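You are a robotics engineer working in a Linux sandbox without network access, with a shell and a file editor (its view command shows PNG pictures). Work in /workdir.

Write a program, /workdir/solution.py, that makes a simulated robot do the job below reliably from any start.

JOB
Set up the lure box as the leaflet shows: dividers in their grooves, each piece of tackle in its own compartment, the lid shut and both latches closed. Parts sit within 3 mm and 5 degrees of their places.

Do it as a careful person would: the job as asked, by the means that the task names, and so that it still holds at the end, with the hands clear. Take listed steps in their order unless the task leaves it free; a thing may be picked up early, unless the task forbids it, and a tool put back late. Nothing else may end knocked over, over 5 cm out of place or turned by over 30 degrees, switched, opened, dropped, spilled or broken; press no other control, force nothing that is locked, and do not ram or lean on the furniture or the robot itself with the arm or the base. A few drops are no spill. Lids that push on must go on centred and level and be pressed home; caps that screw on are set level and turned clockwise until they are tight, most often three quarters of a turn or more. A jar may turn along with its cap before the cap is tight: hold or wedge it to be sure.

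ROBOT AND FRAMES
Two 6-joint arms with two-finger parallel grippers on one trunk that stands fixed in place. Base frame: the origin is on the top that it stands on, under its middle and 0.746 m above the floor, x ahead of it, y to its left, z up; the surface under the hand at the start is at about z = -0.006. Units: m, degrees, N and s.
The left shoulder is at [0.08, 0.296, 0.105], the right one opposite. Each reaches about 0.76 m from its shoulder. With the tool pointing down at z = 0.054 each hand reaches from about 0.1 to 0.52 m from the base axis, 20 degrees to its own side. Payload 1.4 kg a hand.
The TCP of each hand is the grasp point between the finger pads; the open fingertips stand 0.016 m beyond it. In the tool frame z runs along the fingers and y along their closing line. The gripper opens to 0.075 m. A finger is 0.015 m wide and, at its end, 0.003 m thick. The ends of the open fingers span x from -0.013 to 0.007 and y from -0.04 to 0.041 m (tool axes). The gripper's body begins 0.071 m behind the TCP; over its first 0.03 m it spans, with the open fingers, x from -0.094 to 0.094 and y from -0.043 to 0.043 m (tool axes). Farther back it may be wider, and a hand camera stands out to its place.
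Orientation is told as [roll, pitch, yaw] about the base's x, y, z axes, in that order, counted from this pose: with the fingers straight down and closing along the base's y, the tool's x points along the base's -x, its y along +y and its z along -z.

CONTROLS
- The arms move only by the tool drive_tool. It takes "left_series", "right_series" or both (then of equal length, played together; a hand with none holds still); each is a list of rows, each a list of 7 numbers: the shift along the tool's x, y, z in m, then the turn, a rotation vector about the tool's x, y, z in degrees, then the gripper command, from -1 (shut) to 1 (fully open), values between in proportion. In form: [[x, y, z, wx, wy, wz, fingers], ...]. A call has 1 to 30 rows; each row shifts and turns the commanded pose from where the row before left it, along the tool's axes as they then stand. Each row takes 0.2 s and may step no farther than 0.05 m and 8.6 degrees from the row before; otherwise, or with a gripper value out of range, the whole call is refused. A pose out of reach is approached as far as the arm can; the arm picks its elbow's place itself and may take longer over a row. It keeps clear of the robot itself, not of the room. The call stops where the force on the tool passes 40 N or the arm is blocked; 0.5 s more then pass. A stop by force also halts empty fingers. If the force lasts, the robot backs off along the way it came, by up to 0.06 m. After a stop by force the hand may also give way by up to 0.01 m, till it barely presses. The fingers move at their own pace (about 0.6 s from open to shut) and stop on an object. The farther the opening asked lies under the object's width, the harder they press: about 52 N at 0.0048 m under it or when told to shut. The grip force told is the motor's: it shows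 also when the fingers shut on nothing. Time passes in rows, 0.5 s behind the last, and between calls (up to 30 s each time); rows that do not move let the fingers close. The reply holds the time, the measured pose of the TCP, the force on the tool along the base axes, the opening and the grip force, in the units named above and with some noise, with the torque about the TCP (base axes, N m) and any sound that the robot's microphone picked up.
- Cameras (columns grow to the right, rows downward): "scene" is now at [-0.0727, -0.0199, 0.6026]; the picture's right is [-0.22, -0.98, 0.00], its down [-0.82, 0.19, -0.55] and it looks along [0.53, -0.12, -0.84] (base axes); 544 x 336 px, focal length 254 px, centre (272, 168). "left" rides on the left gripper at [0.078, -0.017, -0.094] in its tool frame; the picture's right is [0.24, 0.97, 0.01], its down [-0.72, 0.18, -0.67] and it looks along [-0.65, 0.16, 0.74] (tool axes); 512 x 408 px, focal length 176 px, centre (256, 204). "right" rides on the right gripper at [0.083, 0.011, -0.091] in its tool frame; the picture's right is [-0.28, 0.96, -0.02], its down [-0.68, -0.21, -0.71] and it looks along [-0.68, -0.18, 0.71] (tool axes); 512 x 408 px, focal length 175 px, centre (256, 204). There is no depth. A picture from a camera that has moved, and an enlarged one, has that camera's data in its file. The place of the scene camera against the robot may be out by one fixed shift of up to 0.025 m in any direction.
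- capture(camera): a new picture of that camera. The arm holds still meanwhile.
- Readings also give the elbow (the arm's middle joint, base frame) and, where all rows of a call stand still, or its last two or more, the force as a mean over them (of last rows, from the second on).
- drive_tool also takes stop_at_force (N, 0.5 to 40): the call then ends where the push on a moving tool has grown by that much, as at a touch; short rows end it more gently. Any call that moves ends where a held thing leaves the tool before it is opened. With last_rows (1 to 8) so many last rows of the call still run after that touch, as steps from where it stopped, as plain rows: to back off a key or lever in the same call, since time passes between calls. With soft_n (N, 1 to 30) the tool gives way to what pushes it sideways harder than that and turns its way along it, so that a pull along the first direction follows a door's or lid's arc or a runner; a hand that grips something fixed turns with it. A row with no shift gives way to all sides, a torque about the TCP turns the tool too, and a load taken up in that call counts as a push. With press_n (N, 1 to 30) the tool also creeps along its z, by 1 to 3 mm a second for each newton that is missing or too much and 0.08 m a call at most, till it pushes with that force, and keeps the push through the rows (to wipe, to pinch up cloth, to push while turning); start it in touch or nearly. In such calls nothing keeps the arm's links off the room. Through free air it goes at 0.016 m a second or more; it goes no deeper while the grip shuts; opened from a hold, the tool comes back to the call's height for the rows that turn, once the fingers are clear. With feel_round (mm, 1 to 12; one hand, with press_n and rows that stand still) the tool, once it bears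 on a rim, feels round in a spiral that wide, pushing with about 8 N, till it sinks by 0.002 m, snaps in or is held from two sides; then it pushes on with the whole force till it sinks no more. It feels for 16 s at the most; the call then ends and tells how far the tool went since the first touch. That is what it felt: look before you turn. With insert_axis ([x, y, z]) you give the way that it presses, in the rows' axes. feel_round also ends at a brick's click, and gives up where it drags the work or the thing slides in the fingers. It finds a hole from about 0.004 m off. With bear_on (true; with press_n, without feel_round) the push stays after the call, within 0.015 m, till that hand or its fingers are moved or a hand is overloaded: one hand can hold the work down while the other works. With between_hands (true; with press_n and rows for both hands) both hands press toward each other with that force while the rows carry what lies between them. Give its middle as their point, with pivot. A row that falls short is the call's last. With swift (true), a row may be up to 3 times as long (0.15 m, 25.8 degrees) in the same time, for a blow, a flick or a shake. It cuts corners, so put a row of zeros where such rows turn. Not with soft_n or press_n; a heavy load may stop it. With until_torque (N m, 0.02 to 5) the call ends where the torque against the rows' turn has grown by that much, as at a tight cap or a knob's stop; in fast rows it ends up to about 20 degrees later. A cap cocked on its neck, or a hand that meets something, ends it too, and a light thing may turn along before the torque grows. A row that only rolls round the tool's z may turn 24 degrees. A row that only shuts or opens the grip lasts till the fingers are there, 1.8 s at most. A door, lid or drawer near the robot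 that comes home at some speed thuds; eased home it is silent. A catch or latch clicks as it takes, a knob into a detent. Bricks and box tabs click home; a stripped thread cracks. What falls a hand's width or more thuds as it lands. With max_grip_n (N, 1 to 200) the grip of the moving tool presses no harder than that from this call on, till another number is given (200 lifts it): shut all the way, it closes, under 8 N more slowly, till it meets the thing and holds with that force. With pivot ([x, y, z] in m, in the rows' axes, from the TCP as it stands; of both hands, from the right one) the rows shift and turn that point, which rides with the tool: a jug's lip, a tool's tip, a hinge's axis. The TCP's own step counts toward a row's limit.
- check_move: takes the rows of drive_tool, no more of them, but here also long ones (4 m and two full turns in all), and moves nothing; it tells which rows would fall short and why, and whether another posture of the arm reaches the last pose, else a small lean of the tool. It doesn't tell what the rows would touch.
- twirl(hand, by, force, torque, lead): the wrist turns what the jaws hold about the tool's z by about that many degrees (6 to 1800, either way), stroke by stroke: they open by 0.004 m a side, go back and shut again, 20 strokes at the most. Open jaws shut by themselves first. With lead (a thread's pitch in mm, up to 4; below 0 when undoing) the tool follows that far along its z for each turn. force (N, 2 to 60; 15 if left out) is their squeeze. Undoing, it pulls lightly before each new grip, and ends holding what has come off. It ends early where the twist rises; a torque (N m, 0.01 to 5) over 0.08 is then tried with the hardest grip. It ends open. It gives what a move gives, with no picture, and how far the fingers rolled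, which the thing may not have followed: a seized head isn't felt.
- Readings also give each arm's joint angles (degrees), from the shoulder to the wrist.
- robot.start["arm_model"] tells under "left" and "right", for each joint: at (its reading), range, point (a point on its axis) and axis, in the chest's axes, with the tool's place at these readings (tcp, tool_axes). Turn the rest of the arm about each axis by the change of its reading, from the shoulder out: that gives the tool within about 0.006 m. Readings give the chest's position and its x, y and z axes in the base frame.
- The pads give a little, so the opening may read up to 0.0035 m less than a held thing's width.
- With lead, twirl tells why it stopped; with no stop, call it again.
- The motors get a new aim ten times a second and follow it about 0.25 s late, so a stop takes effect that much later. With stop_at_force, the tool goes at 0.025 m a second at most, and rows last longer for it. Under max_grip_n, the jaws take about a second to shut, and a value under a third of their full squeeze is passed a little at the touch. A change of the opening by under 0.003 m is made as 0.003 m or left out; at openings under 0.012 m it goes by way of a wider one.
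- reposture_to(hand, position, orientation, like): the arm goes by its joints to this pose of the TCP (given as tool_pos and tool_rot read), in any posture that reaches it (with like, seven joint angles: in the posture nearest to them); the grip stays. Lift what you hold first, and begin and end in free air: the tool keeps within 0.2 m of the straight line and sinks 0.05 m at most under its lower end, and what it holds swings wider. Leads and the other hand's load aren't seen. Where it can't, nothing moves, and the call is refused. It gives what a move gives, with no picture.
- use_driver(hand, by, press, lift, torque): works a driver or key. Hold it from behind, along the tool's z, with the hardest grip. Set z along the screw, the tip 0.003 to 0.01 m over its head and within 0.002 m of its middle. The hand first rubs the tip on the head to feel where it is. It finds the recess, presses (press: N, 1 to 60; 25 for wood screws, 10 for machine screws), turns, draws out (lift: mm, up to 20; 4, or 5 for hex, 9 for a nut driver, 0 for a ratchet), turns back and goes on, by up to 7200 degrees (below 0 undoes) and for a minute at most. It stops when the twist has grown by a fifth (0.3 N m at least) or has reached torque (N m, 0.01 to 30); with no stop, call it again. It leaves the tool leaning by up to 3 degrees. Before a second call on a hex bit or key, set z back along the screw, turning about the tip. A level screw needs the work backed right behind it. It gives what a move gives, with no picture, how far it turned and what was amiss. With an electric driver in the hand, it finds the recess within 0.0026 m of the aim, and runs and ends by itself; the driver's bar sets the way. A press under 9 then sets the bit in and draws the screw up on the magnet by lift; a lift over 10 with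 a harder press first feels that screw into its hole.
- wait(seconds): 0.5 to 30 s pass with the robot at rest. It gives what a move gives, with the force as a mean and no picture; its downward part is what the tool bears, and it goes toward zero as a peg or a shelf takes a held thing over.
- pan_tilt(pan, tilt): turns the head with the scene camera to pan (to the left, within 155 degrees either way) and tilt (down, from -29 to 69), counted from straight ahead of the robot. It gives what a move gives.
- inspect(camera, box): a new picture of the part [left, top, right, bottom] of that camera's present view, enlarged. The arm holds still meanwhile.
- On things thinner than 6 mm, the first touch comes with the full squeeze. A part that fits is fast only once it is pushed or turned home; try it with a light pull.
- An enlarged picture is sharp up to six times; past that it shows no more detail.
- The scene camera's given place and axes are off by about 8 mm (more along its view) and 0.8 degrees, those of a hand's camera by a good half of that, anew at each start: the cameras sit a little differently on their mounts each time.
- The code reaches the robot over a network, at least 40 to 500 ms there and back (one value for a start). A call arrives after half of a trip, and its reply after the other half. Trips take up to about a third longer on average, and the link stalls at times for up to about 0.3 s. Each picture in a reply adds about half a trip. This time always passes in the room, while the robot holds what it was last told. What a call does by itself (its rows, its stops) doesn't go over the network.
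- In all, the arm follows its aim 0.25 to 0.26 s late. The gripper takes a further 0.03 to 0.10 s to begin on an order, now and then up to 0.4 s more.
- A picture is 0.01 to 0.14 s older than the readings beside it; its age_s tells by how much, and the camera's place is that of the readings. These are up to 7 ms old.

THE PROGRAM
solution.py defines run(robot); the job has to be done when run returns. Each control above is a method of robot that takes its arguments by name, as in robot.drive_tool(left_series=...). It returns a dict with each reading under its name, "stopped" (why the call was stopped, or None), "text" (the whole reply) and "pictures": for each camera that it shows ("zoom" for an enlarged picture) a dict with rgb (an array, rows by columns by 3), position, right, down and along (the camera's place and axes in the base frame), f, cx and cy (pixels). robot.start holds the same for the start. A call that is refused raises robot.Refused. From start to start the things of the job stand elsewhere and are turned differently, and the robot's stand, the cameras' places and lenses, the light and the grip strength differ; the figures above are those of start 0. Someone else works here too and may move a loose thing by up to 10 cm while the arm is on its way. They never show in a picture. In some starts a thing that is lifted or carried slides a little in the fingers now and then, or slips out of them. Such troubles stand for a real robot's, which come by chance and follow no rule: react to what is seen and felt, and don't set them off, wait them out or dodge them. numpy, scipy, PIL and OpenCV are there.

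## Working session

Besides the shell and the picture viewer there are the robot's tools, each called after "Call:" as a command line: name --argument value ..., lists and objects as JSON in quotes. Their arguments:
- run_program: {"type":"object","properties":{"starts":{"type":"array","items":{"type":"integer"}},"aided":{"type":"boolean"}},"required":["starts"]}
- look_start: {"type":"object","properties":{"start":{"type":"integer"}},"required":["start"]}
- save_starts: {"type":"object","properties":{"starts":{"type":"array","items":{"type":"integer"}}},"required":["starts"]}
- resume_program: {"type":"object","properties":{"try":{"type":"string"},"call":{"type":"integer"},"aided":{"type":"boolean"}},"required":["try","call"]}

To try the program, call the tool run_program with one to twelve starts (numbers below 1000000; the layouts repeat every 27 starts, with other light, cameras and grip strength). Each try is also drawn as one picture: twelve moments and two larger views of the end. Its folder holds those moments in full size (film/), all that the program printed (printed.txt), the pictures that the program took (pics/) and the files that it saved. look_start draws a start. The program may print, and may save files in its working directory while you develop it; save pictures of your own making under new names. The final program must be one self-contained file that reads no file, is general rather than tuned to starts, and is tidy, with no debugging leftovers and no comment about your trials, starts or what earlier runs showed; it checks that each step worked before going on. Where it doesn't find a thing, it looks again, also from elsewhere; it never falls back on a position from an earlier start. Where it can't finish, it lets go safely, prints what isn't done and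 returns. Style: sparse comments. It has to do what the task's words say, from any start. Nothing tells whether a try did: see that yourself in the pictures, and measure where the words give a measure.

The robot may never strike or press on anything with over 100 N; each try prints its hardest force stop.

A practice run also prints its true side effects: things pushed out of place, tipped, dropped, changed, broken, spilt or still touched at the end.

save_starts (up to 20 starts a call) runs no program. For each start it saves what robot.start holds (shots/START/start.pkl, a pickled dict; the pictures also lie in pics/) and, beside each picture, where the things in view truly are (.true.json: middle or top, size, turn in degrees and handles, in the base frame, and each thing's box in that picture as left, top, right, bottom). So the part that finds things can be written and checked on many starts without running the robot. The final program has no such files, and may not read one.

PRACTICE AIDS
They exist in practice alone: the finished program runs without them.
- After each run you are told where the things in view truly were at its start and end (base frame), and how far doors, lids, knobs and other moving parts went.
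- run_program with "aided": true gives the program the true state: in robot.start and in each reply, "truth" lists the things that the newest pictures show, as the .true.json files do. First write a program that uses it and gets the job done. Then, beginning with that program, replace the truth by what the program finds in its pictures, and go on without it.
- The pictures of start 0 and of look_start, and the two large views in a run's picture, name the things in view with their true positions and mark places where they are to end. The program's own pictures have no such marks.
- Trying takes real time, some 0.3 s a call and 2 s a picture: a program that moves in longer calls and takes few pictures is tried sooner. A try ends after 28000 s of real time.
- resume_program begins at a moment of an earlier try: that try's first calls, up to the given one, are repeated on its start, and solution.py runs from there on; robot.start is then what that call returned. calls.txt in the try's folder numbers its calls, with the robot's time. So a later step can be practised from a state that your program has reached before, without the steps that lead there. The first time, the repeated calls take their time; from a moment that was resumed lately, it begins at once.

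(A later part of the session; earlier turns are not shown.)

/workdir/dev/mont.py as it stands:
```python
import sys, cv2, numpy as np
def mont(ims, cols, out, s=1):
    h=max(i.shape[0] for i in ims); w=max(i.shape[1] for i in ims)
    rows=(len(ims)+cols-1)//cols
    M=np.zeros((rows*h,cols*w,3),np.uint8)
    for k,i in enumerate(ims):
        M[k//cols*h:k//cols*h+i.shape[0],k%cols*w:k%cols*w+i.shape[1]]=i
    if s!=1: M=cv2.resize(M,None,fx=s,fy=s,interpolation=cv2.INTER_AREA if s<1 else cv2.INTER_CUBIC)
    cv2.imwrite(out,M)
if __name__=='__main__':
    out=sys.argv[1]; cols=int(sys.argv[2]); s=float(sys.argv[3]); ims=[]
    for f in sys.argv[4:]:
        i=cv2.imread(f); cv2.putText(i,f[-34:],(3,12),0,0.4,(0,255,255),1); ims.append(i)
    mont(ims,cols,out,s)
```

```bash
cd /workdir; ls runs/004_start0 runs/004_start0/*/; cat runs/004_start0/calls.txt; cut -c1-400 runs/004_start0/printed.txt | head -60; python3 dev/mont.py pics/a.png 3 1 runs/004_start0/pics/*zoom*.png
```

```text
runs/004_start0:
calls.txt
film
film.png
pics
printed.txt
solution.py

runs/004_start0/film/:
00_0s.png
01_0s.png
02_2s.png
03_2s.png
04_2s.png
05_2s.png
06_4s.png
07_4s.png
08_4s.png
09_4s.png
10_8s.png
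11_8s.png

runs/004_start0/pics/:
000_left.json
000_left.png
000_right.json
000_right.png
000_scene.json
000_scene.png
002_scene.json
002_scene.png
003_zoom.json
003_zoom.png
004_zoom.json
004_zoom.png
005_zoom.json
005_zoom.png
007_scene.json
007_scene.png
008_zoom.json
008_zoom.png
009_zoom.json
009_zoom.png
010_zoom.json
010_zoom.png
011_zoom.json
011_zoom.png
012_zoom.json
012_zoom.png
013_zoom.json
013_zoom.png
014_zoom.json
014_zoom.png
015_zoom.json
015_zoom.png
016_zoom.json
016_zoom.png
1 1.4 s pan_tilt
2 1.6 s capture
3 2.0 s inspect
4 2.3 s inspect
5 2.6 s inspect
6 4.2 s pan_tilt
7 4.4 s capture
8 4.7 s inspect
9 5.1 s inspect
10 5.4 s inspect
11 5.8 s inspect
12 6.1 s inspect
13 6.4 s inspect
14 6.8 s inspect
15 7.2 s inspect
16 7.5 s inspect
[{'name': 'lure box', 'centre': [0.358, -0.045, 0.017], 'size': [0.27, 0.177, 0.045], 'yaw': 4.0, 'tilt': 0, 'foot_top_z': [-0.006, 0.039]}, {'name': 'divider', 'centre': [0.463, -0.333, 0.02], 'size': [0.003, 0.079, 0.039], 'yaw': -30.0, 'tilt': 3, 'foot_top_z': [0.0, 0.039]}, {'name': 'divider', 'centre': [0.492, -0.35, 0.02], 'size': [0.003, 0.079, 0.039], 'yaw': -30.0, 'tilt': 3, 'foot_top_z':
time_s: 1.4
left_tool_pos: [0.3874, 0.2199, 0.1373]
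left_tool_rot: [-0.6, 0.3, -0.5]
left_wrist_force: [-0.9, 0.1, 0.6]
left_torque: [0.0, 0.02, 0.01]
left_gripper_width: 0.0749
left_grip_force: 0.1
left_joint angles: [12.0, 24.9, 0.0, 71.4, 83.9, 89.4, 11.4]
left_elbow: [0.1879, 0.2731, 0.345]
right_tool_pos: [0.1913, -0.5245, 0.1248]
right_tool_rot: [0.4, 1.0, -0.3]
right_wrist_force: [0.2, 0.6, -1.0]
right_torque: [-0.01, 0.0, -0.01]
right_gripper_width: 0.0749
right_grip_force: 0.1
right_joint angles: [-51.7, 3.7, 0.0, 101.0, 76.3, 90.6, -51.4]
right_elbow: [0.083, -0.3291, 0.3682]
chest position: [0.0, 0.0, 0.105]
chest axes: [[1.0, 0.0, 0.0], [0.0, 1.0, 0.0], [0.0, 0.0, 1.0]]
head pan, tilt: [-12.0, 35.0] dict_keys([])
taken
[{'name': 'lure box', 'centre': [0.358, -0.045, 0.017], 'size': [0.27, 0.177, 0.045], 'yaw': 4.0, 'tilt': 0, 'foot_top_z': [-0.006, 0.039]}, {'name': 'divider', 'centre': [0.463, -0.333, 0.02], 'size': [0.003, 0.079, 0.039], 'yaw': -30.0, 'tilt': 3, 'foot_top_z': [0.0, 0.039]}, {'name': 'divider', 'centre': [0.492, -0.35, 0.02], 'size': [0.003, 0.079, 0.039], 'yaw': -30.0, 'tilt': 3, 'foot_top_z':
2.71 times; it has an f, cx and cy of its own {'position': array([-0.0454, -0.0244,  0.6426]), 'right': array([-0.2084, -0.978 ,  0.    ]), 'down': array([-0.5604,  0.1194, -0.8195]), 'along': array([ 0.8015, -0.1708, -0.573 ]), 'f': 687.5, 'cx': 342.5, 'cy': 149.0, 'age_s': 0.113, 'rgb': (336, 544, 3)}
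[{'name': 'lure box', 'centre': [0.358, -0.045, 0.017], 'size': [0.27, 0.177, 0.045], 'yaw': 4.0, 'tilt': 0, 'foot_top_z': [-0.006, 0.039]}, {'name': 'divider', 'centre': [0.463, -0.333, 0.02], 'size': [0.003, 0.079, 0.039], 'yaw': -30.0, 'tilt': 3, 'foot_top_z': [0.0, 0.039]}, {'name': 'divider', 'centre': [0.492, -0.35, 0.02], 'size': [0.003, 0.079, 0.039], 'yaw': -30.0, 'tilt': 3, 'foot_top_z':
5.42 times; it has an f, cx and cy of its own {'position': array([-0.0454, -0.0244,  0.6426]), 'right': array([-0.2084, -0.978 ,  0.    ]), 'down': array([-0.5604,  0.1194, -0.8195]), 'along': array([ 0.8015, -0.1708, -0.573 ]), 'f': 1375.0, 'cx': 423.7, 'cy': 227.6, 'age_s': 0.087, 'rgb': (336, 544, 3)}
[{'name': 'lure box', 'centre': [0.358, -0.045, 0.017], 'size': [0.27, 0.177, 0.045], 'yaw': 4.0, 'tilt': 0, 'foot_top_z': [-0.006, 0.039]}, {'name': 'divider', 'centre': [0.463, -0.333, 0.02], 'size': [0.003, 0.079, 0.039], 'yaw': -30.0, 'tilt': 3, 'foot_top_z': [0.0, 0.039]}, {'name': 'divider', 'centre': [0.492, -0.35, 0.02], 'size': [0.003, 0.079, 0.039], 'yaw': -30.0, 'tilt': 3, 'foot_top_z':
5.44 times; it has an f, cx and cy of its own {'position': array([-0.0454, -0.0244,  0.6426]), 'right': array([-0.2084, -0.978 ,  0.    ]), 'down': array([-0.5604,  0.1194, -0.8195]), 'along': array([ 0.8015, -0.1708, -0.573 ]), 'f': 1380.2, 'cx': 408.0, 'cy': 40.2, 'age_s': 0.117, 'rgb': (336, 544, 3)}
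[{'name': 'lure box', 'centre': [0.358, -0.045, 0.017], 'size': [0.27, 0.177, 0.045], 'yaw': 4.0, 'tilt': 0, 'foot_top_z': [-0.006, 0.039]}, {'name': 'divider', 'centre': [0.463, -0.333, 0.02], 'size': [0.003, 0.079, 0.039], 'yaw': -30.0, 'tilt': 3, 'foot_top_z': [0.0, 0.039]}, {'name': 'divider', 'centre': [0.492, -0.35, 0.02], 'size': [0.003, 0.079, 0.039], 'yaw': -30.0, 'tilt': 3, 'foot_top_z':
3.20 times; it has an f, cx and cy of its own {'position': array([-0.0695, -0.0193,  0.6057]), 'right': array([-0.2084, -0.978 ,  0.    ]), 'down': array([-0.8005,  0.1706, -0.5746]), 'along': array([ 0.562 , -0.1197, -0.8185]), 'f': 811.9, 'cx': 345.6, 'cy': 179.2, 'age_s': 0.087, 'rgb': (336, 544, 3)}
[{'name': 'lure box', 'centre': [0.358, -0.045, 0.017], 'size': [0.27, 0.177, 0.045], 'yaw': 4.0, 'tilt': 0, 'foot_top_z': [-0.006, 0.039]}, {'name': 'divider', 'centre': [0.463, -0.333, 0.02], 'size': [0.003, 0.079, 0.039], 'yaw': -30.0, 'tilt': 3, 'foot_top_z': [0.0, 0.039]}, {'name': 'divider', 'centre': [0.492, -0.35, 0.02], 'size': [0.003, 0.079, 0.039], 'yaw': -30.0, 'tilt': 3, 'foot_top_z':
6.04 times; it has an f, cx and cy of its own {'position': array([-0.0695, -0.0193,  0.6057]), 'right': array([-0.2084, -0.978 ,  0.    ]), 'down': array([-0.8005,  0.1706, -0.5746]), 'along': array([ 0.562 , -0.1197, -0.8185]), 'f': 1533.6, 'cx': 411.0, 'cy': 189.2, 'age_s': 0.094, 'rgb': (336, 544, 3)}
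[{'name': 'lure box', 'centre': [0.358, -0.045, 0.017], 'size': [0.27, 0.177, 0.045], 'yaw': 4.0, 'tilt': 0, 'foot_top_z': [-0.006, 0.039]}, {'name': 'divider', 'centre': [0.463, -0.333, 0.02], 'size': [0.003, 0.079, 0.039], 'yaw': -30.0, 'tilt': 3, 'foot_top_z': [0.0, 0.039]}, {'name': 'divider', 'centre': [0.492, -0.35, 0.02], 'size': [0.003, 0.079, 0.039], 'yaw': -30.0, 'tilt': 3, 'foot_top_z':
8.84 times; it has an f, cx and cy of its own {'position': array([-0.0695, -0.0193,  0.6057]), 'right': array([-0.2084, -0.978 ,  0.    ]), 'down': array([-0.8005,  0.1706, -0.5746]), 'along': array([ 0.562 , -0.1197, -0.8185]), 'f': 2243.4, 'cx': 174.7, 'cy': 97.3, 'age_s': 0.095, 'rgb': (336, 544, 3)}
[{'name': 'lure box', 'centre': [0.358, -0.045, 0.017], 'size': [0.27, 0.177, 0.045], 'yaw': 4.0, 'tilt': 0, 'foot_top_z': [-0.006, 0.039]}, {'name': 'divider', 'centre': [0.463, -0.333, 0.02], 'size': [0.003, 0.079, 0.039], 'yaw': -30.0, 'tilt': 3, 'foot_top_z': [0.0, 0.039]}, {'name': 'divider', 'centre': [0.492, -0.35, 0.02], 'size': [0.003, 0.079, 0.039], 'yaw': -30.0, 'tilt': 3, 'foot_top_z':
6.04 times; it has an f, cx and cy of its own {'position': array([-0.0695, -0.0193,  0.6057]), 'right': array([-0.2084, -0.978 ,  0.    ]), 'down': array([-0.8005,  0.1706, -0.5746]), 'along': array([ 0.562 , -0.1197, -0.8185]), 'f': 1533.6, 'cx': -108.8, 'cy': 545.8, 'age_s': 0.109, 'rgb': (336, 544, 3)}
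[{'name': 'lure box', 'centre': [0.358, -0.045, 0.017], 'size': [0.27, 0.177, 0.045], 'yaw': 4.0, 'tilt': 0, 'foot_top_z': [-0.006, 0.039]}, {'name': 'divider', 'centre': [0.463, -0.333, 0.02], 'size': [0.003, 0.079, 0.039], 'yaw': -30.0, 'tilt': 3, 'foot_top_z': [0.0, 0.039]}, {'name': 'divider', 'centre': [0.492, -0.35, 0.02], 'size': [0.003, 0.079, 0.039], 'yaw': -30.0, 'tilt': 3, 'foot_top_z':
6.00 times; it has an f, cx and cy of its own {'position': array([-0.0695, -0.0193,  0.6057]), 'right': array([-0.2084, -0.978 ,  0.    ]), 'down': array([-0.8005,  0.1706, -0.5746]), 'along': array([ 0.562 , -0.1197, -0.8185]), 'f': 1522.3, 'cx': 146.0, 'cy': 552.0, 'age_s': 0.093, 'rgb': (336, 544, 3)}
[{'name': 'lure box', 'centre': [0.358, -0.045, 0.017], 'size': [0.27, 0.177, 0.045], 'yaw': 4.0, 'tilt': 0, 'foot_top_z': [-0.006, 0.039]}, {'name': 'divider', 'centre': [0.463, -0.333, 0.02], 'size': [0.003, 0.079, 0.039], 'yaw': -30.0, 'tilt': 3, 'foot_top_z': [0.0, 0.039]}, {'name': 'divider', 'centre': [0.492, -0.35, 0.02], 'size': [0.003, 0.079, 0.039], 'yaw': -30.0, 'tilt': 3, 'foot_top_z':
4.94 times; it has an f, cx and cy of its own {'position': array([-0.0695, -0.0193,  0.6057]), 'right': array([-0.2084, -0.978 ,  0.    ]), 'down': array([-0.8005,  0.1706, -0.5746]), 'along': array([ 0.562 , -0.1197, -0.8185]), 'f': 1253.7, 'cx': 459.8, 'cy': -261.9, 'age_s': 0.09, 'rgb': (336, 544, 3)}
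[{'name': 'lure box', 'centre': [0.358, -0.045, 0.017], 'size': [0.27, 0.177, 0.045], 'yaw': 4.0, 'tilt': 0, 'foot_top_z': [-0.006, 0.039]}, {'name': 'divider', 'centre': [0.463, -0.333, 0.02], 'size': [0.003, 0.079, 0.039], 'yaw': -30.0, 'tilt': 3, 'foot_top_z': [0.0, 0.039]}, {'name': 'divider', 'centre': [0.492, -0.35, 0.02], 'size': [0.003, 0.079, 0.039], 'yaw': -30.0, 'tilt': 3, 'foot_top_z':
3.20 times; it has an f, cx and cy of its own {'position': array([-0.0695, -0.0193,  0.6057]), 'right': array([-0.2084, -0.978 ,  0.    ]), 'down': array([-0.8005,  0.1706, -0.5746]), 'along': array([ 0.562 , -0.1197, -0.8185]), 'f': 811.9, 'cx': 537.6, 'cy': 201.6, 'age_s': 0.117, 'rgb': (336, 544, 3)}
[{'name': 'lure box', 'centre': [0.358, -0.045, 0.017], 'size': [0.27, 0.177, 0.045], 'yaw': 4.0, 'tilt': 0, 'foot_top_z': [-0.006, 0.039]}, {'name': 'divider', 'centre': [0.463, -0.333, 0.02], 'size': [0.003, 0.079, 0.039], 'yaw': -30.0, 'tilt': 3, 'foot_top_z': [0.0, 0.039]}, {'name': 'divider', 'centre': [0.492, -0.35, 0.02], 'size': [0.003, 0.079, 0.039], 'yaw': -30.0, 'tilt': 3, 'foot_top_z':
3.36 times; it has an f, cx and cy of its own (336, 544, 3)
2.56 times; it has an f, cx and cy of its own (408, 512, 3)
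```

View /workdir/pics/a.png

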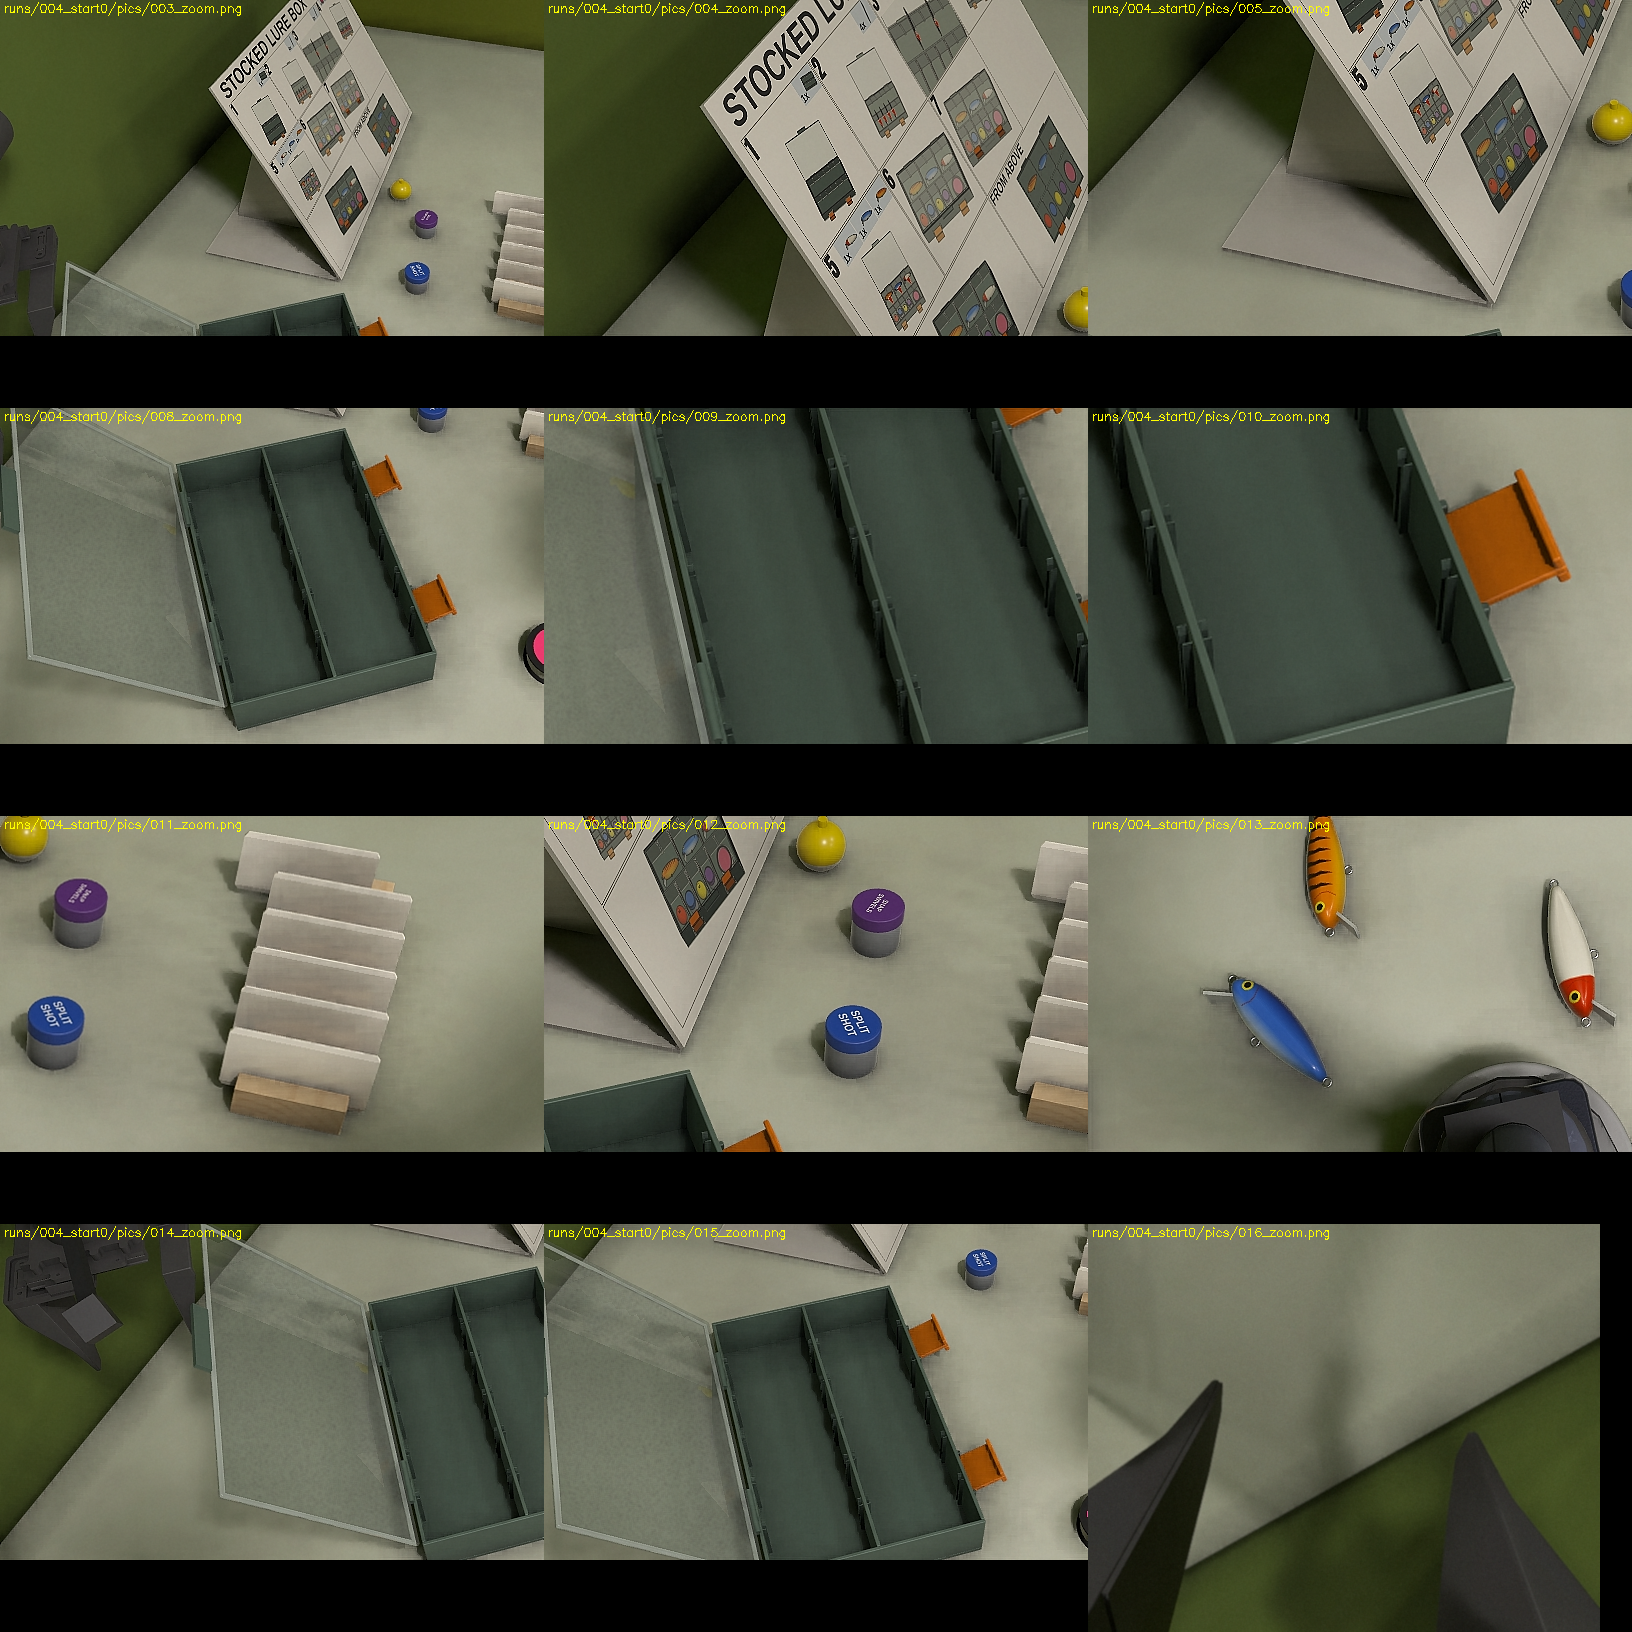

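View /workdir/runs/004_start0/film.png

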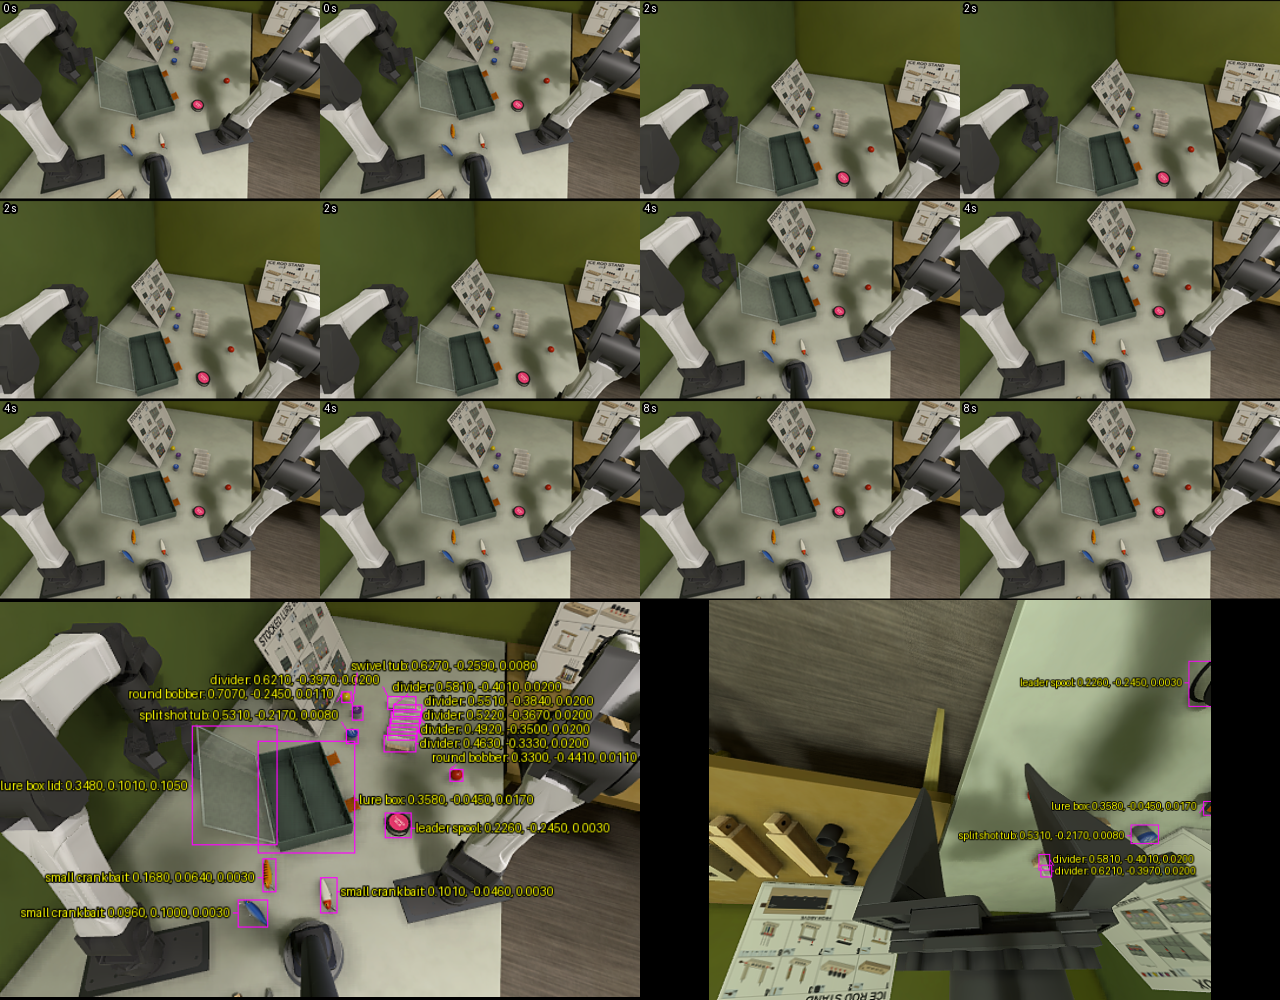

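```bash
cd /workdir; python3 - <<'E'
import pickle
px={4:(381,64),11:(392,20),25:(266,38),21:(270,49),3:(258,40),7:(256,63),24:(170,63),20:(307,45),26:(277,83),18:(160,60)}
T={}
for s,p in px.items():
    d=pickle.load(open(f'shots/{s}/start.pkl','rb')); T[tuple(d['head pan, tilt'])]=p
open('solution.py','w').write('''
import numpy as np, cv2
T=%r
def run(robot):
    c=robot.start['pictures']['scene']; u,v=T[tuple(robot.start['head pan, tilt'])]
    d=c['along']+c['right']*(u-c['cx'])/c['f']+c['down']*(v-c['cy'])/c['f']
    p=c['position']+d*(0.13-c['position'][2])/d[2]
    d=p-np.array([-0.05,-0.02,0.64])
    robot.pan_tilt(pan=float(np.degrees(np.arctan2(d[1],d[0]))),tilt=float(np.degrees(np.arctan2(-d[2],np.hypot(*d[:2])))))
    M=np.zeros((1000,1100,3),np.uint8)
    for i in (-1,0):
        for j in (-1.5,-0.5,0.5):
            z=robot.inspect(camera='scene',box=[int(272+i*88),int(168+j*54),int(272+i*88+90),int(168+j*54+56)])['pictures']['zoom']
            s=c['f']*6/z['f']
            A=np.array([[s,0,550-s*z['cx']],[0,s,500-s*z['cy']]])
            cv2.warpAffine(z['rgb'],A,(1100,1000),M,borderMode=cv2.BORDER_TRANSPARENT)
    cv2.imwrite('leaf.png',M[:,:,::-1])
'''%T)
E
```

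```text
(no output)
```

Call:
run_program --starts '[4,11,25,21,3,7,24,18]'

```text
start 4: the program ran to its end; ended at 2 s after 7 calls; force stops 0; side effects: none; picture: runs/005_start4/film.png
truly, at the start (base frame, m): lure box middle [0.394, 0.043, 0.022], turned -28.0 degrees; divider middle [0.358, -0.245, 0.025], turned -54.0 degrees; divider middle [0.378, -0.272, 0.025], turned -54.0 degrees; divider middle [0.398, -0.3, 0.025], turned -54.0 degrees; divider middle [0.418, -0.327, 0.025], turned -54.0 degrees; divider middle [0.438, -0.355, 0.025], turned -54.0 degrees; divider middle [0.457, -0.382, 0.025], turned -54.0 degrees; round bobber middle [0.319, -0.346, 0.017], turned -24.0 degrees; split shot tub middle [0.136, -0.227, 0.014], turned -180.0 degrees; round bobber middle [0.496, -0.254, 0.017], turned -150.0 degrees; swivel tub middle [0.215, -0.042, 0.014], turned 88.0 degrees; leader spool middle [0.257, -0.131, 0.009], turned 5.0 degrees; small crankbait middle [0.137, -0.14, 0.009], turned -5.0 degrees; small crankbait middle [0.085, -0.041, 0.009], turned 26.0 degrees; small crankbait middle [0.159, 0.196, 0.009], turned -54.0 degrees; divider block middle [0.407, -0.313, 0.009], turned -54.0 degrees
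truly, at the end (base frame, m): lure box middle [0.394, 0.043, 0.022], turned -28.0 degrees; divider middle [0.358, -0.245, 0.025], turned -54.0 degrees; divider middle [0.378, -0.272, 0.025], turned -54.0 degrees; divider middle [0.398, -0.3, 0.025], turned -54.0 degrees; divider middle [0.418, -0.327, 0.025], turned -54.0 degrees; divider middle [0.438, -0.355, 0.025], turned -54.0 degrees; divider middle [0.457, -0.382, 0.025], turned -54.0 degrees; round bobber middle [0.319, -0.346, 0.017], turned -24.0 degrees; split shot tub middle [0.136, -0.227, 0.014], turned -180.0 degrees; round bobber middle [0.496, -0.254, 0.017], turned -150.0 degrees; swivel tub middle [0.215, -0.042, 0.014], turned 88.0 degrees; leader spool middle [0.257, -0.131, 0.009], turned 5.0 degrees; small crankbait middle [0.137, -0.14, 0.009], turned -5.0 degrees; divider block middle [0.407, -0.313, 0.009], turned -54.0 degrees; lure box lid middle [0.463, 0.173, 0.111], turned to 130.0 degrees (shut 0.0, open 130.0); right lure box latch middle [0.413, -0.083, 0.028], turned to 70.0 degrees (shut 0.0, open 70.0)
truly, parts that move: lure box lid turns from 0 (shut) to 130 (open) degrees: 130 at the start, 130 to 130 on the way, 130 at the end; right lure box latch turns from 0 (shut) to 70 (open) degrees: 70 at the start, 70 to 70 on the way, 70 at the end

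start 11: the program ran to its end; ended at 2 s after 7 calls; force stops 0; side effects: none; picture: runs/005_start11/film.png
truly, at the start (base frame, m): lure box middle [0.436, -0.202, 0.017], turned -4.0 degrees; divider middle [0.316, -0.39, 0.02], turned -133.0 degrees; divider middle [0.293, -0.415, 0.02], turned -133.0 degrees; divider middle [0.27, -0.44, 0.02], turned -133.0 degrees; divider middle [0.246, -0.464, 0.02], turned -133.0 degrees; divider middle [0.223, -0.489, 0.02], turned -133.0 degrees; divider middle [0.2, -0.514, 0.02], turned -133.0 degrees; round bobber middle [0.192, -0.647, 0.011], turned -99.0 degrees; split shot tub middle [0.129, -0.4, 0.008], turned 152.0 degrees; round bobber middle [0.195, -0.082, 0.011], turned 99.0 degrees; swivel tub middle [0.339, -0.47, 0.008], turned -171.0 degrees; leader spool middle [0.427, -0.427, 0.003], turned 111.0 degrees; small crankbait middle [0.39, -0.025, 0.003], turned 112.0 degrees; small crankbait middle [0.318, 0.001, 0.003], turned -76.0 degrees; small crankbait middle [0.278, 0.074, 0.003], turned -115.0 degrees; lead weight middle [0.388, 0.344, 0.006], turned -108.0 degrees
truly, at the end (base frame, m): lure box middle [0.436, -0.202, 0.017], turned -4.0 degrees; divider middle [0.316, -0.39, 0.02], turned -133.0 degrees; divider middle [0.293, -0.415, 0.02], turned -133.0 degrees; divider middle [0.27, -0.44, 0.02], turned -133.0 degrees; divider middle [0.246, -0.464, 0.02], turned -133.0 degrees; divider middle [0.223, -0.489, 0.02], turned -133.0 degrees; divider middle [0.2, -0.514, 0.02], turned -133.0 degrees; round bobber middle [0.192, -0.647, 0.011], turned -99.0 degrees; split shot tub middle [0.129, -0.4, 0.008], turned 152.0 degrees; swivel tub middle [0.339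, -0.47, 0.008], turned -171.0 degrees; leader spool middle [0.427, -0.427, 0.003], turned 111.0 degrees; lead weight middle [0.388, 0.344, 0.006], turned -108.0 degrees; slotted block middle [0.359, 0.274, 0.003], turned -70.0 degrees; lead weight middle [0.39, 0.385, 0.006], turned -49.0 degrees; diving lip middle [0.316, 0.233, 0.012], turned -93.0 degrees; lead weight middle [0.351, 0.416, 0.006], turned -93.0 degrees

start 25: the program ran to its end; ended at 3 s after 7 calls; force stops 0; side effects: none; picture: runs/005_start25/film.png
truly, at the start (base frame, m): lure box middle [0.231, -0.065, 0.019], turned -59.0 degrees; divider middle [0.294, -0.243, 0.022], turned -55.0 degrees; divider middle [0.314, -0.271, 0.022], turned -55.0 degrees; divider middle [0.333, -0.299, 0.022], turned -55.0 degrees; divider middle [0.352, -0.327, 0.022], turned -55.0 degrees; divider middle [0.372, -0.355, 0.022], turned -55.0 degrees; divider middle [0.391, -0.383, 0.022], turned -55.0 degrees; round bobber middle [0.417, -0.213, 0.014], turned 137.0 degrees; split shot tub middle [0.141, -0.229, 0.011], turned 97.0 degrees; round bobber middle [0.325, -0.522, 0.014], turned -18.0 degrees; swivel tub middle [0.076, -0.152, 0.011], turned -110.0 degrees; leader spool middle [0.509, -0.406, 0.006], turned 12.0 degrees; small crankbait middle [0.292, 0.168, 0.006], turned 89.0 degrees; small crankbait middle [0.225, 0.277, 0.006], turned 66.0 degrees; small crankbait middle [0.144, 0.144, 0.006], turned 16.0 degrees; divider block middle [0.342, -0.312, 0.006], turned -55.0 degrees
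truly, at the end (base frame, m): lure box middle [0.231, -0.065, 0.019], turned -59.0 degrees; divider middle [0.294, -0.243, 0.022], turned -55.0 degrees; divider middle [0.314, -0.271, 0.022], turned -55.0 degrees; divider middle [0.333, -0.299, 0.022], turned -55.0 degrees; divider middle [0.352, -0.327, 0.022], turned -55.0 degrees; divider middle [0.372, -0.355, 0.022], turned -55.0 degrees; divider middle [0.391, -0.383, 0.022], turned -55.0 degrees; round bobber middle [0.417, -0.213, 0.014], turned 137.0 degrees; split shot tub middle [0.141, -0.229, 0.011], turned 97.0 degrees; round bobber middle [0.325, -0.522, 0.014], turned -18.0 degrees; leader spool middle [0.509, -0.406, 0.006], turned 12.0 degrees; small crankbait middle [0.292, 0.168, 0.006], turned 89.0 degrees; small crankbait middle [0.225, 0.277, 0.006], turned 66.0 degrees; small crankbait middle [0.144, 0.144, 0.006], turned 16.0 degrees; divider block middle [0.342, -0.312, 0.006], turned -55.0 degrees; lure box lid middle [0.357, 0.011, 0.108], turned to 130.0 degrees (shut 0.0, open 130.0)
truly, parts that move: lure box lid turns from 0 (shut) to 130 (open) degrees: 130 at the start, 130 to 130 on the way, 130 at the end

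start 21: the program ran to its end; ended at 2 s after 7 calls; force stops 0; side effects: none; picture: runs/005_start21/film.png
truly, at the start (base frame, m): lure box middle [0.294, -0.147, 0.015], turned -54.0 degrees; divider middle [0.252, -0.384, 0.018], turned -54.0 degrees; divider middle [0.272, -0.411, 0.018], turned -54.0 degrees; divider middle [0.292, -0.439, 0.018], turned -54.0 degrees; divider middle [0.312, -0.467, 0.018], turned -54.0 degrees; divider middle [0.331, -0.494, 0.018], turned -54.0 degrees; divider middle [0.351, -0.522, 0.018], turned -54.0 degrees; round bobber middle [0.441, -0.255, 0.01], turned 104.0 degrees; split shot tub middle [0.478, -0.527, 0.007], turned -98.0 degrees; round bobber middle [0.202, -0.338, 0.01], turned -139.0 degrees; swivel tub middle [0.468, -0.41, 0.007], turned 105.0 degrees; leader spool middle [0.146, -0.208, 0.002], turned 175.0 degrees; small crankbait middle [0.336, 0.04, 0.002], turned -35.0 degrees; small crankbait middle [0.146, 0.035, 0.002], turned -51.0 degrees; small crankbait middle [0.064, 0.126, 0.002], turned -43.0 degrees; divider block middle [0.301, -0.452, 0.002], turned -54.0 degrees
truly, at the end (base frame, m): lure box middle [0.294, -0.147, 0.015], turned -54.0 degrees; divider middle [0.252, -0.384, 0.018], turned -54.0 degrees; divider middle [0.272, -0.411, 0.018], turned -54.0 degrees; divider middle [0.292, -0.439, 0.018], turned -54.0 degrees; divider middle [0.312, -0.467, 0.018], turned -54.0 degrees; divider middle [0.331, -0.494, 0.018], turned -54.0 degrees; divider middle [0.351, -0.522, 0.018], turned -54.0 degrees; round bobber middle [0.441, -0.255, 0.01], turned 104.0 degrees; split shot tub middle [0.478, -0.527, 0.007], turned -98.0 degrees; round bobber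 middle [0.202, -0.338, 0.01], turned -139.0 degrees; swivel tub middle [0.468, -0.41, 0.007], turned 105.0 degrees; leader spool middle [0.146, -0.208, 0.002], turned 175.0 degrees; small crankbait middle [0.336, 0.04, 0.002], turned -35.0 degrees; divider block middle [0.301, -0.452, 0.002], turned -54.0 degrees; lure box lid middle [0.412, -0.06, 0.104], turned to 130.0 degrees (shut 0.0, open 130.0); right lure box latch middle [0.256, -0.268, 0.021], turned to 70.0 degrees (shut 0.0, open 70.0)
truly, parts that move: lure box lid turns from 0 (shut) to 130 (open) degrees: 130 at the start, 130 to 130 on the way, 130 at the end; right lure box latch turns from 0 (shut) to 70 (open) degrees: 70 at the start, 70 to 70 on the way, 70 at the end

start 3: the program ran to its end; ended at 4 s after 7 calls; force stops 0; side effects: none; picture: runs/005_start3/film.png
truly, at the start (base frame, m): lure box middle [0.283, -0.231, 0.016], turned -51.0 degrees; divider middle [0.448, -0.416, 0.019], turned -81.0 degrees; divider middle [0.453, -0.449, 0.019], turned -81.0 degrees; divider middle [0.458, -0.483, 0.019], turned -81.0 degrees; divider middle [0.464, -0.516, 0.019], turned -81.0 degrees; divider middle [0.469, -0.55, 0.019], turned -81.0 degrees; divider middle [0.474, -0.584, 0.019], turned -81.0 degrees; round bobber middle [0.392, -0.639, 0.01], turned -142.0 degrees; split shot tub middle [0.552, -0.3, 0.007], turned -69.0 degrees; round bobber middle [0.341, -0.504, 0.01], turned 103.0 degrees; swivel tub middle [0.536, -0.37, 0.007], turned -95.0 degrees; leader spool middle [0.205, -0.414, 0.002], turned -63.0 degrees; small crankbait middle [0.207, 0.116, 0.002], turned 14.0 degrees; small crankbait middle [-0.014, -0.222, 0.002], turned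 146.0 degrees; small crankbait middle [0.097, -0.08, 0.002], turned -163.0 degrees; right lure box latch middle [0.25, -0.354, 0.021], turned to 70.0 degrees (shut 0.0, open 70.0)
truly, at the end (base frame, m): lure box middle [0.283, -0.231, 0.016], turned -51.0 degrees; divider middle [0.448, -0.416, 0.019], turned -81.0 degrees; divider middle [0.453, -0.449, 0.019], turned -81.0 degrees; divider middle [0.458, -0.483, 0.019], turned -81.0 degrees; divider middle [0.464, -0.516, 0.019], turned -81.0 degrees; divider middle [0.469, -0.55, 0.019], turned -81.0 degrees; divider middle [0.474, -0.584, 0.019], turned -81.0 degrees; round bobber middle [0.392, -0.639, 0.01], turned -142.0 degrees; split shot tub middle [0.552, -0.3, 0.007], turned -69.0 degrees; round bobber middle [0.341, -0.504, 0.01], turned 103.0 degrees; swivel tub middle [0.536, -0.37, 0.007], turned -95.0 degrees; leader spool middle [0.205, -0.414, 0.002], turned -63.0 degrees; right lure box latch middle [0.25, -0.354, 0.021], turned to 70.0 degrees (shut 0.0, open 70.0); left lure box latch middle [0.157, -0.236, 0.021], turned to 70.0 degrees (shut 0.0, open 70.0); divider block middle [0.461, -0.499, 0.002], turned -81.0 degrees; lure box lid middle [0.398, -0.139, 0.104], turned to 130.0 degrees (shut 0.0, open 130.0)
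truly, parts that move: right lure box latch turns from 0 (shut) to 70 (open) degrees: 70 at the start, 70 to 70 on the way, 70 at the end; left lure box latch turns from 0 (shut) to 70 (open) degrees: 70 at the start, 70 to 70 on the way, 70 at the end; lure box lid turns from 0 (shut) to 130 (open) degrees: 130 at the start, 130 to 130 on the way, 130 at the end

start 7: the program ran to its end; ended at 3 s after 7 calls; force stops 0; side effects: none; picture: runs/005_start7/film.png
truly, at the start (base frame, m): lure box middle [0.346, -0.062, 0.018], turned -42.0 degrees; divider middle [0.43, -0.313, 0.021], turned -39.0 degrees; divider middle [0.456, -0.334, 0.021], turned -39.0 degrees; divider middle [0.483, -0.356, 0.021], turned -39.0 degrees; divider middle [0.509, -0.377, 0.021], turned -39.0 degrees; divider middle [0.536, -0.399, 0.021], turned -39.0 degrees; divider middle [0.562, -0.42, 0.021], turned -39.0 degrees; round bobber middle [0.495, -0.186, 0.012], turned -95.0 degrees; split shot tub middle [0.304, -0.251, 0.009], turned -120.0 degrees; round bobber middle [0.625, -0.296, 0.012], turned -123.0 degrees; swivel tub middle [0.611, -0.167, 0.009], turned -134.0 degrees; leader spool middle [0.03, -0.158, 0.004], turned 153.0 degrees; small crankbait middle [0.199, -0.117, 0.004], turned 140.0 degrees; small crankbait middle [0.155, 0.089, 0.004], turned -100.0 degrees; small crankbait middle [0.343, 0.179, 0.004], turned 163.0 degrees; right lure box latch middle [0.333, -0.188, 0.024], turned to 70.0 degrees (shut 0.0, open 70.0)
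truly, at the end (base frame, m): lure box middle [0.346, -0.062, 0.018], turned -42.0 degrees; divider middle [0.43, -0.313, 0.021], turned -39.0 degrees; divider middle [0.456, -0.334, 0.021], turned -39.0 degrees; divider middle [0.483, -0.356, 0.021], turned -39.0 degrees; divider middle [0.509, -0.377, 0.021], turned -39.0 degrees; divider middle [0.536, -0.399, 0.021], turned -39.0 degrees; divider middle [0.562, -0.42, 0.021], turned -39.0 degrees; round bobber middle [0.495, -0.186, 0.012], turned -95.0 degrees; split shot tub middle [0.304, -0.251, 0.009], turned -120.0 degrees; round bobber middle [0.625, -0.296, 0.012], turned -123.0 degrees; swivel tub middle [0.611, -0.167, 0.009], turned -134.0 degrees; small crankbait middle [0.199, -0.117, 0.004], turned 140.0 degrees; small crankbait middle [0.343, 0.179, 0.004], turned 163.0 degrees; right lure box latch middle [0.333, -0.188, 0.024], turned to 70.0 degrees (shut 0.0, open 70.0); divider block middle [0.495, -0.366, 0.004], turned -39.0 degrees; lure box lid middle [0.444, 0.047, 0.107], turned to 130.0 degrees (shut 0.0, open 130.0)
truly, parts that move: right lure box latch turns from 0 (shut) to 70 (open) degrees: 70 at the start, 70 to 70 on the way, 70 at the end; lure box lid turns from 0 (shut) to 130 (open) degrees: 130 at the start, 130 to 130 on the way, 130 at the end

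start 24: the program ran to its end; ended at 3 s after 7 calls; force stops 0; side effects: none; picture: runs/005_start24/film.png
truly, at the start (base frame, m): lure box middle [0.26, -0.105, 0.02], turned -34.0 degrees; divider middle [0.186, -0.335, 0.023], turned -36.0 degrees; divider middle [0.214, -0.354, 0.023], turned -36.0 degrees; divider middle [0.232, -0.384, 0.023], turned -35.0 degrees; divider middle [0.269, -0.394, 0.023], turned -36.0 degrees; divider middle [0.29, -0.421, 0.023], turned -37.0 degrees; divider middle [0.324, -0.434, 0.023], turned -36.0 degrees; round bobber middle [0.5, -0.366, 0.014], turned 22.0 degrees; split shot tub middle [0.029, -0.131, 0.011], turned 86.0 degrees; round bobber middle [0.464, -0.137, 0.014], turned 154.0 degrees; swivel tub middle [0.398, -0.327, 0.011], turned 63.0 degrees; leader spool middle [0.504, -0.25, 0.006], turned -100.0 degrees; small crankbait middle [0.191, 0.209, 0.006], turned 114.0 degrees; small crankbait middle [0.166, 0.109, 0.006], turned 63.0 degrees; small crankbait middle [0.155, -0.216, 0.006], turned -26.0 degrees; right lure box latch middle [0.265, -0.232, 0.026], turned to 70.0 degrees (shut 0.0, open 70.0)
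truly, at the end (base frame, m): lure box middle [0.26, -0.105, 0.02], turned -34.0 degrees; divider middle [0.186, -0.335, 0.023], turned -36.0 degrees; divider middle [0.214, -0.354, 0.023], turned -36.0 degrees; divider middle [0.232, -0.384, 0.023], turned -35.0 degrees; divider middle [0.269, -0.394, 0.023], turned -36.0 degrees; divider middle [0.29, -0.421, 0.023], turned -37.0 degrees; divider middle [0.324, -0.434, 0.023], turned -36.0 degrees; round bobber middle [0.5, -0.366, 0.014], turned 22.0 degrees; round bobber middle [0.464, -0.137, 0.014], turned 154.0 degrees; swivel tub middle [0.398, -0.327, 0.011], turned 63.0 degrees; leader spool middle [0.504, -0.25, 0.006], turned -100.0 degrees; small crankbait middle [0.191, 0.209, 0.006], turned 114.0 degrees; small crankbait middle [0.166, 0.109, 0.006], turned 63.0 degrees; small crankbait middle [0.155, -0.216, 0.006], turned -26.0 degrees; right lure box latch middle [0.265, -0.232, 0.026], turned to 70.0 degrees (shut 0.0, open 70.0); divider block middle [0.254, -0.384, 0.006], turned -36.0 degrees
truly, parts that move: right lure box latch turns from 0 (shut) to 70 (open) degrees: 70 at the start, 70 to 70 on the way, 70 at the end

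start 18: the program ran to its end; ended at 2 s after 7 calls; force stops 0; side effects: none; picture: runs/005_start18/film.png
truly, at the start (base frame, m): lure box middle [0.322, -0.122, 0.022], turned -31.0 degrees; divider middle [0.44, -0.276, 0.025], turned -32.0 degrees; divider middle [0.469, -0.294, 0.025], turned -32.0 degrees; divider middle [0.498, -0.312, 0.025], turned -32.0 degrees; divider middle [0.527, -0.33, 0.025], turned -32.0 degrees; divider middle [0.556, -0.348, 0.025], turned -32.0 degrees; divider middle [0.588, -0.357, 0.025], turned -32.0 degrees; round bobber middle [0.577, -0.271, 0.016], turned -55.0 degrees; split shot tub middle [0.153, -0.18, 0.013], turned -27.0 degrees; round bobber middle [0.507, -0.202, 0.016], turned -48.0 degrees; swivel tub middle [0.561, -0.191, 0.013], turned 6.0 degrees; leader spool middle [0.461, -0.468, 0.008], turned -102.0 degrees; small crankbait middle [0.158, 0.064, 0.008], turned 6.0 degrees; small crankbait middle [0.06, -0.109, 0.008], turned -95.0 degrees; small crankbait middle [0.198, 0.121, 0.008], turned -41.0 degrees; right lure box latch middle [0.334, -0.249, 0.028], turned to 70.0 degrees (shut 0.0, open 70.0)
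truly, at the end (base frame, m): lure box middle [0.322, -0.122, 0.022], turned -31.0 degrees; divider middle [0.44, -0.276, 0.025], turned -32.0 degrees; divider middle [0.469, -0.294, 0.025], turned -32.0 degrees; divider middle [0.498, -0.312, 0.025], turned -32.0 degrees; divider middle [0.527, -0.33, 0.025], turned -32.0 degrees; divider middle [0.556, -0.348, 0.025], turned -32.0 degrees; divider middle [0.588, -0.357, 0.025], turned -32.0 degrees; round bobber middle [0.577, -0.271, 0.016], turned -55.0 degrees; round bobber middle [0.507, -0.202, 0.016], turned -48.0 degrees; swivel tub middle [0.561, -0.191, 0.013], turned 6.0 degrees; leader spool middle [0.461, -0.468, 0.008], turned -102.0 degrees; right lure box latch middle [0.334, -0.249, 0.028], turned to 70.0 degrees (shut 0.0, open 70.0); divider block middle [0.512, -0.32, 0.008], turned -32.0 degrees; lure box lid middle [0.397, 0.004, 0.111], turned to 130.0 degrees (shut 0.0, open 130.0); left lure box latch middle [0.205, -0.172, 0.028], turned to 70.0 degrees (shut 0.0, open 70.0); leaflet middle [0.718, -0.112, 0.132], turned -34.0 degrees
truly, parts that move: right lure box latch turns from 0 (shut) to 70 (open) degrees: 70 at the start, 70 to 70 on the way, 70 at the end; lure box lid turns from 0 (shut) to 130 (open) degrees: 130 at the start, 130 to 130 on the way, 130 at the end; left lure box latch turns from 0 (shut) to 70 (open) degrees: 70 at the start, 70 to 70 on the way, 70 at the end
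```

```bash
cd /workdir; python3 dev/mont.py pics/a.png 4 0.45 runs/005_*/leaf.png
```

```text
(no output)
```

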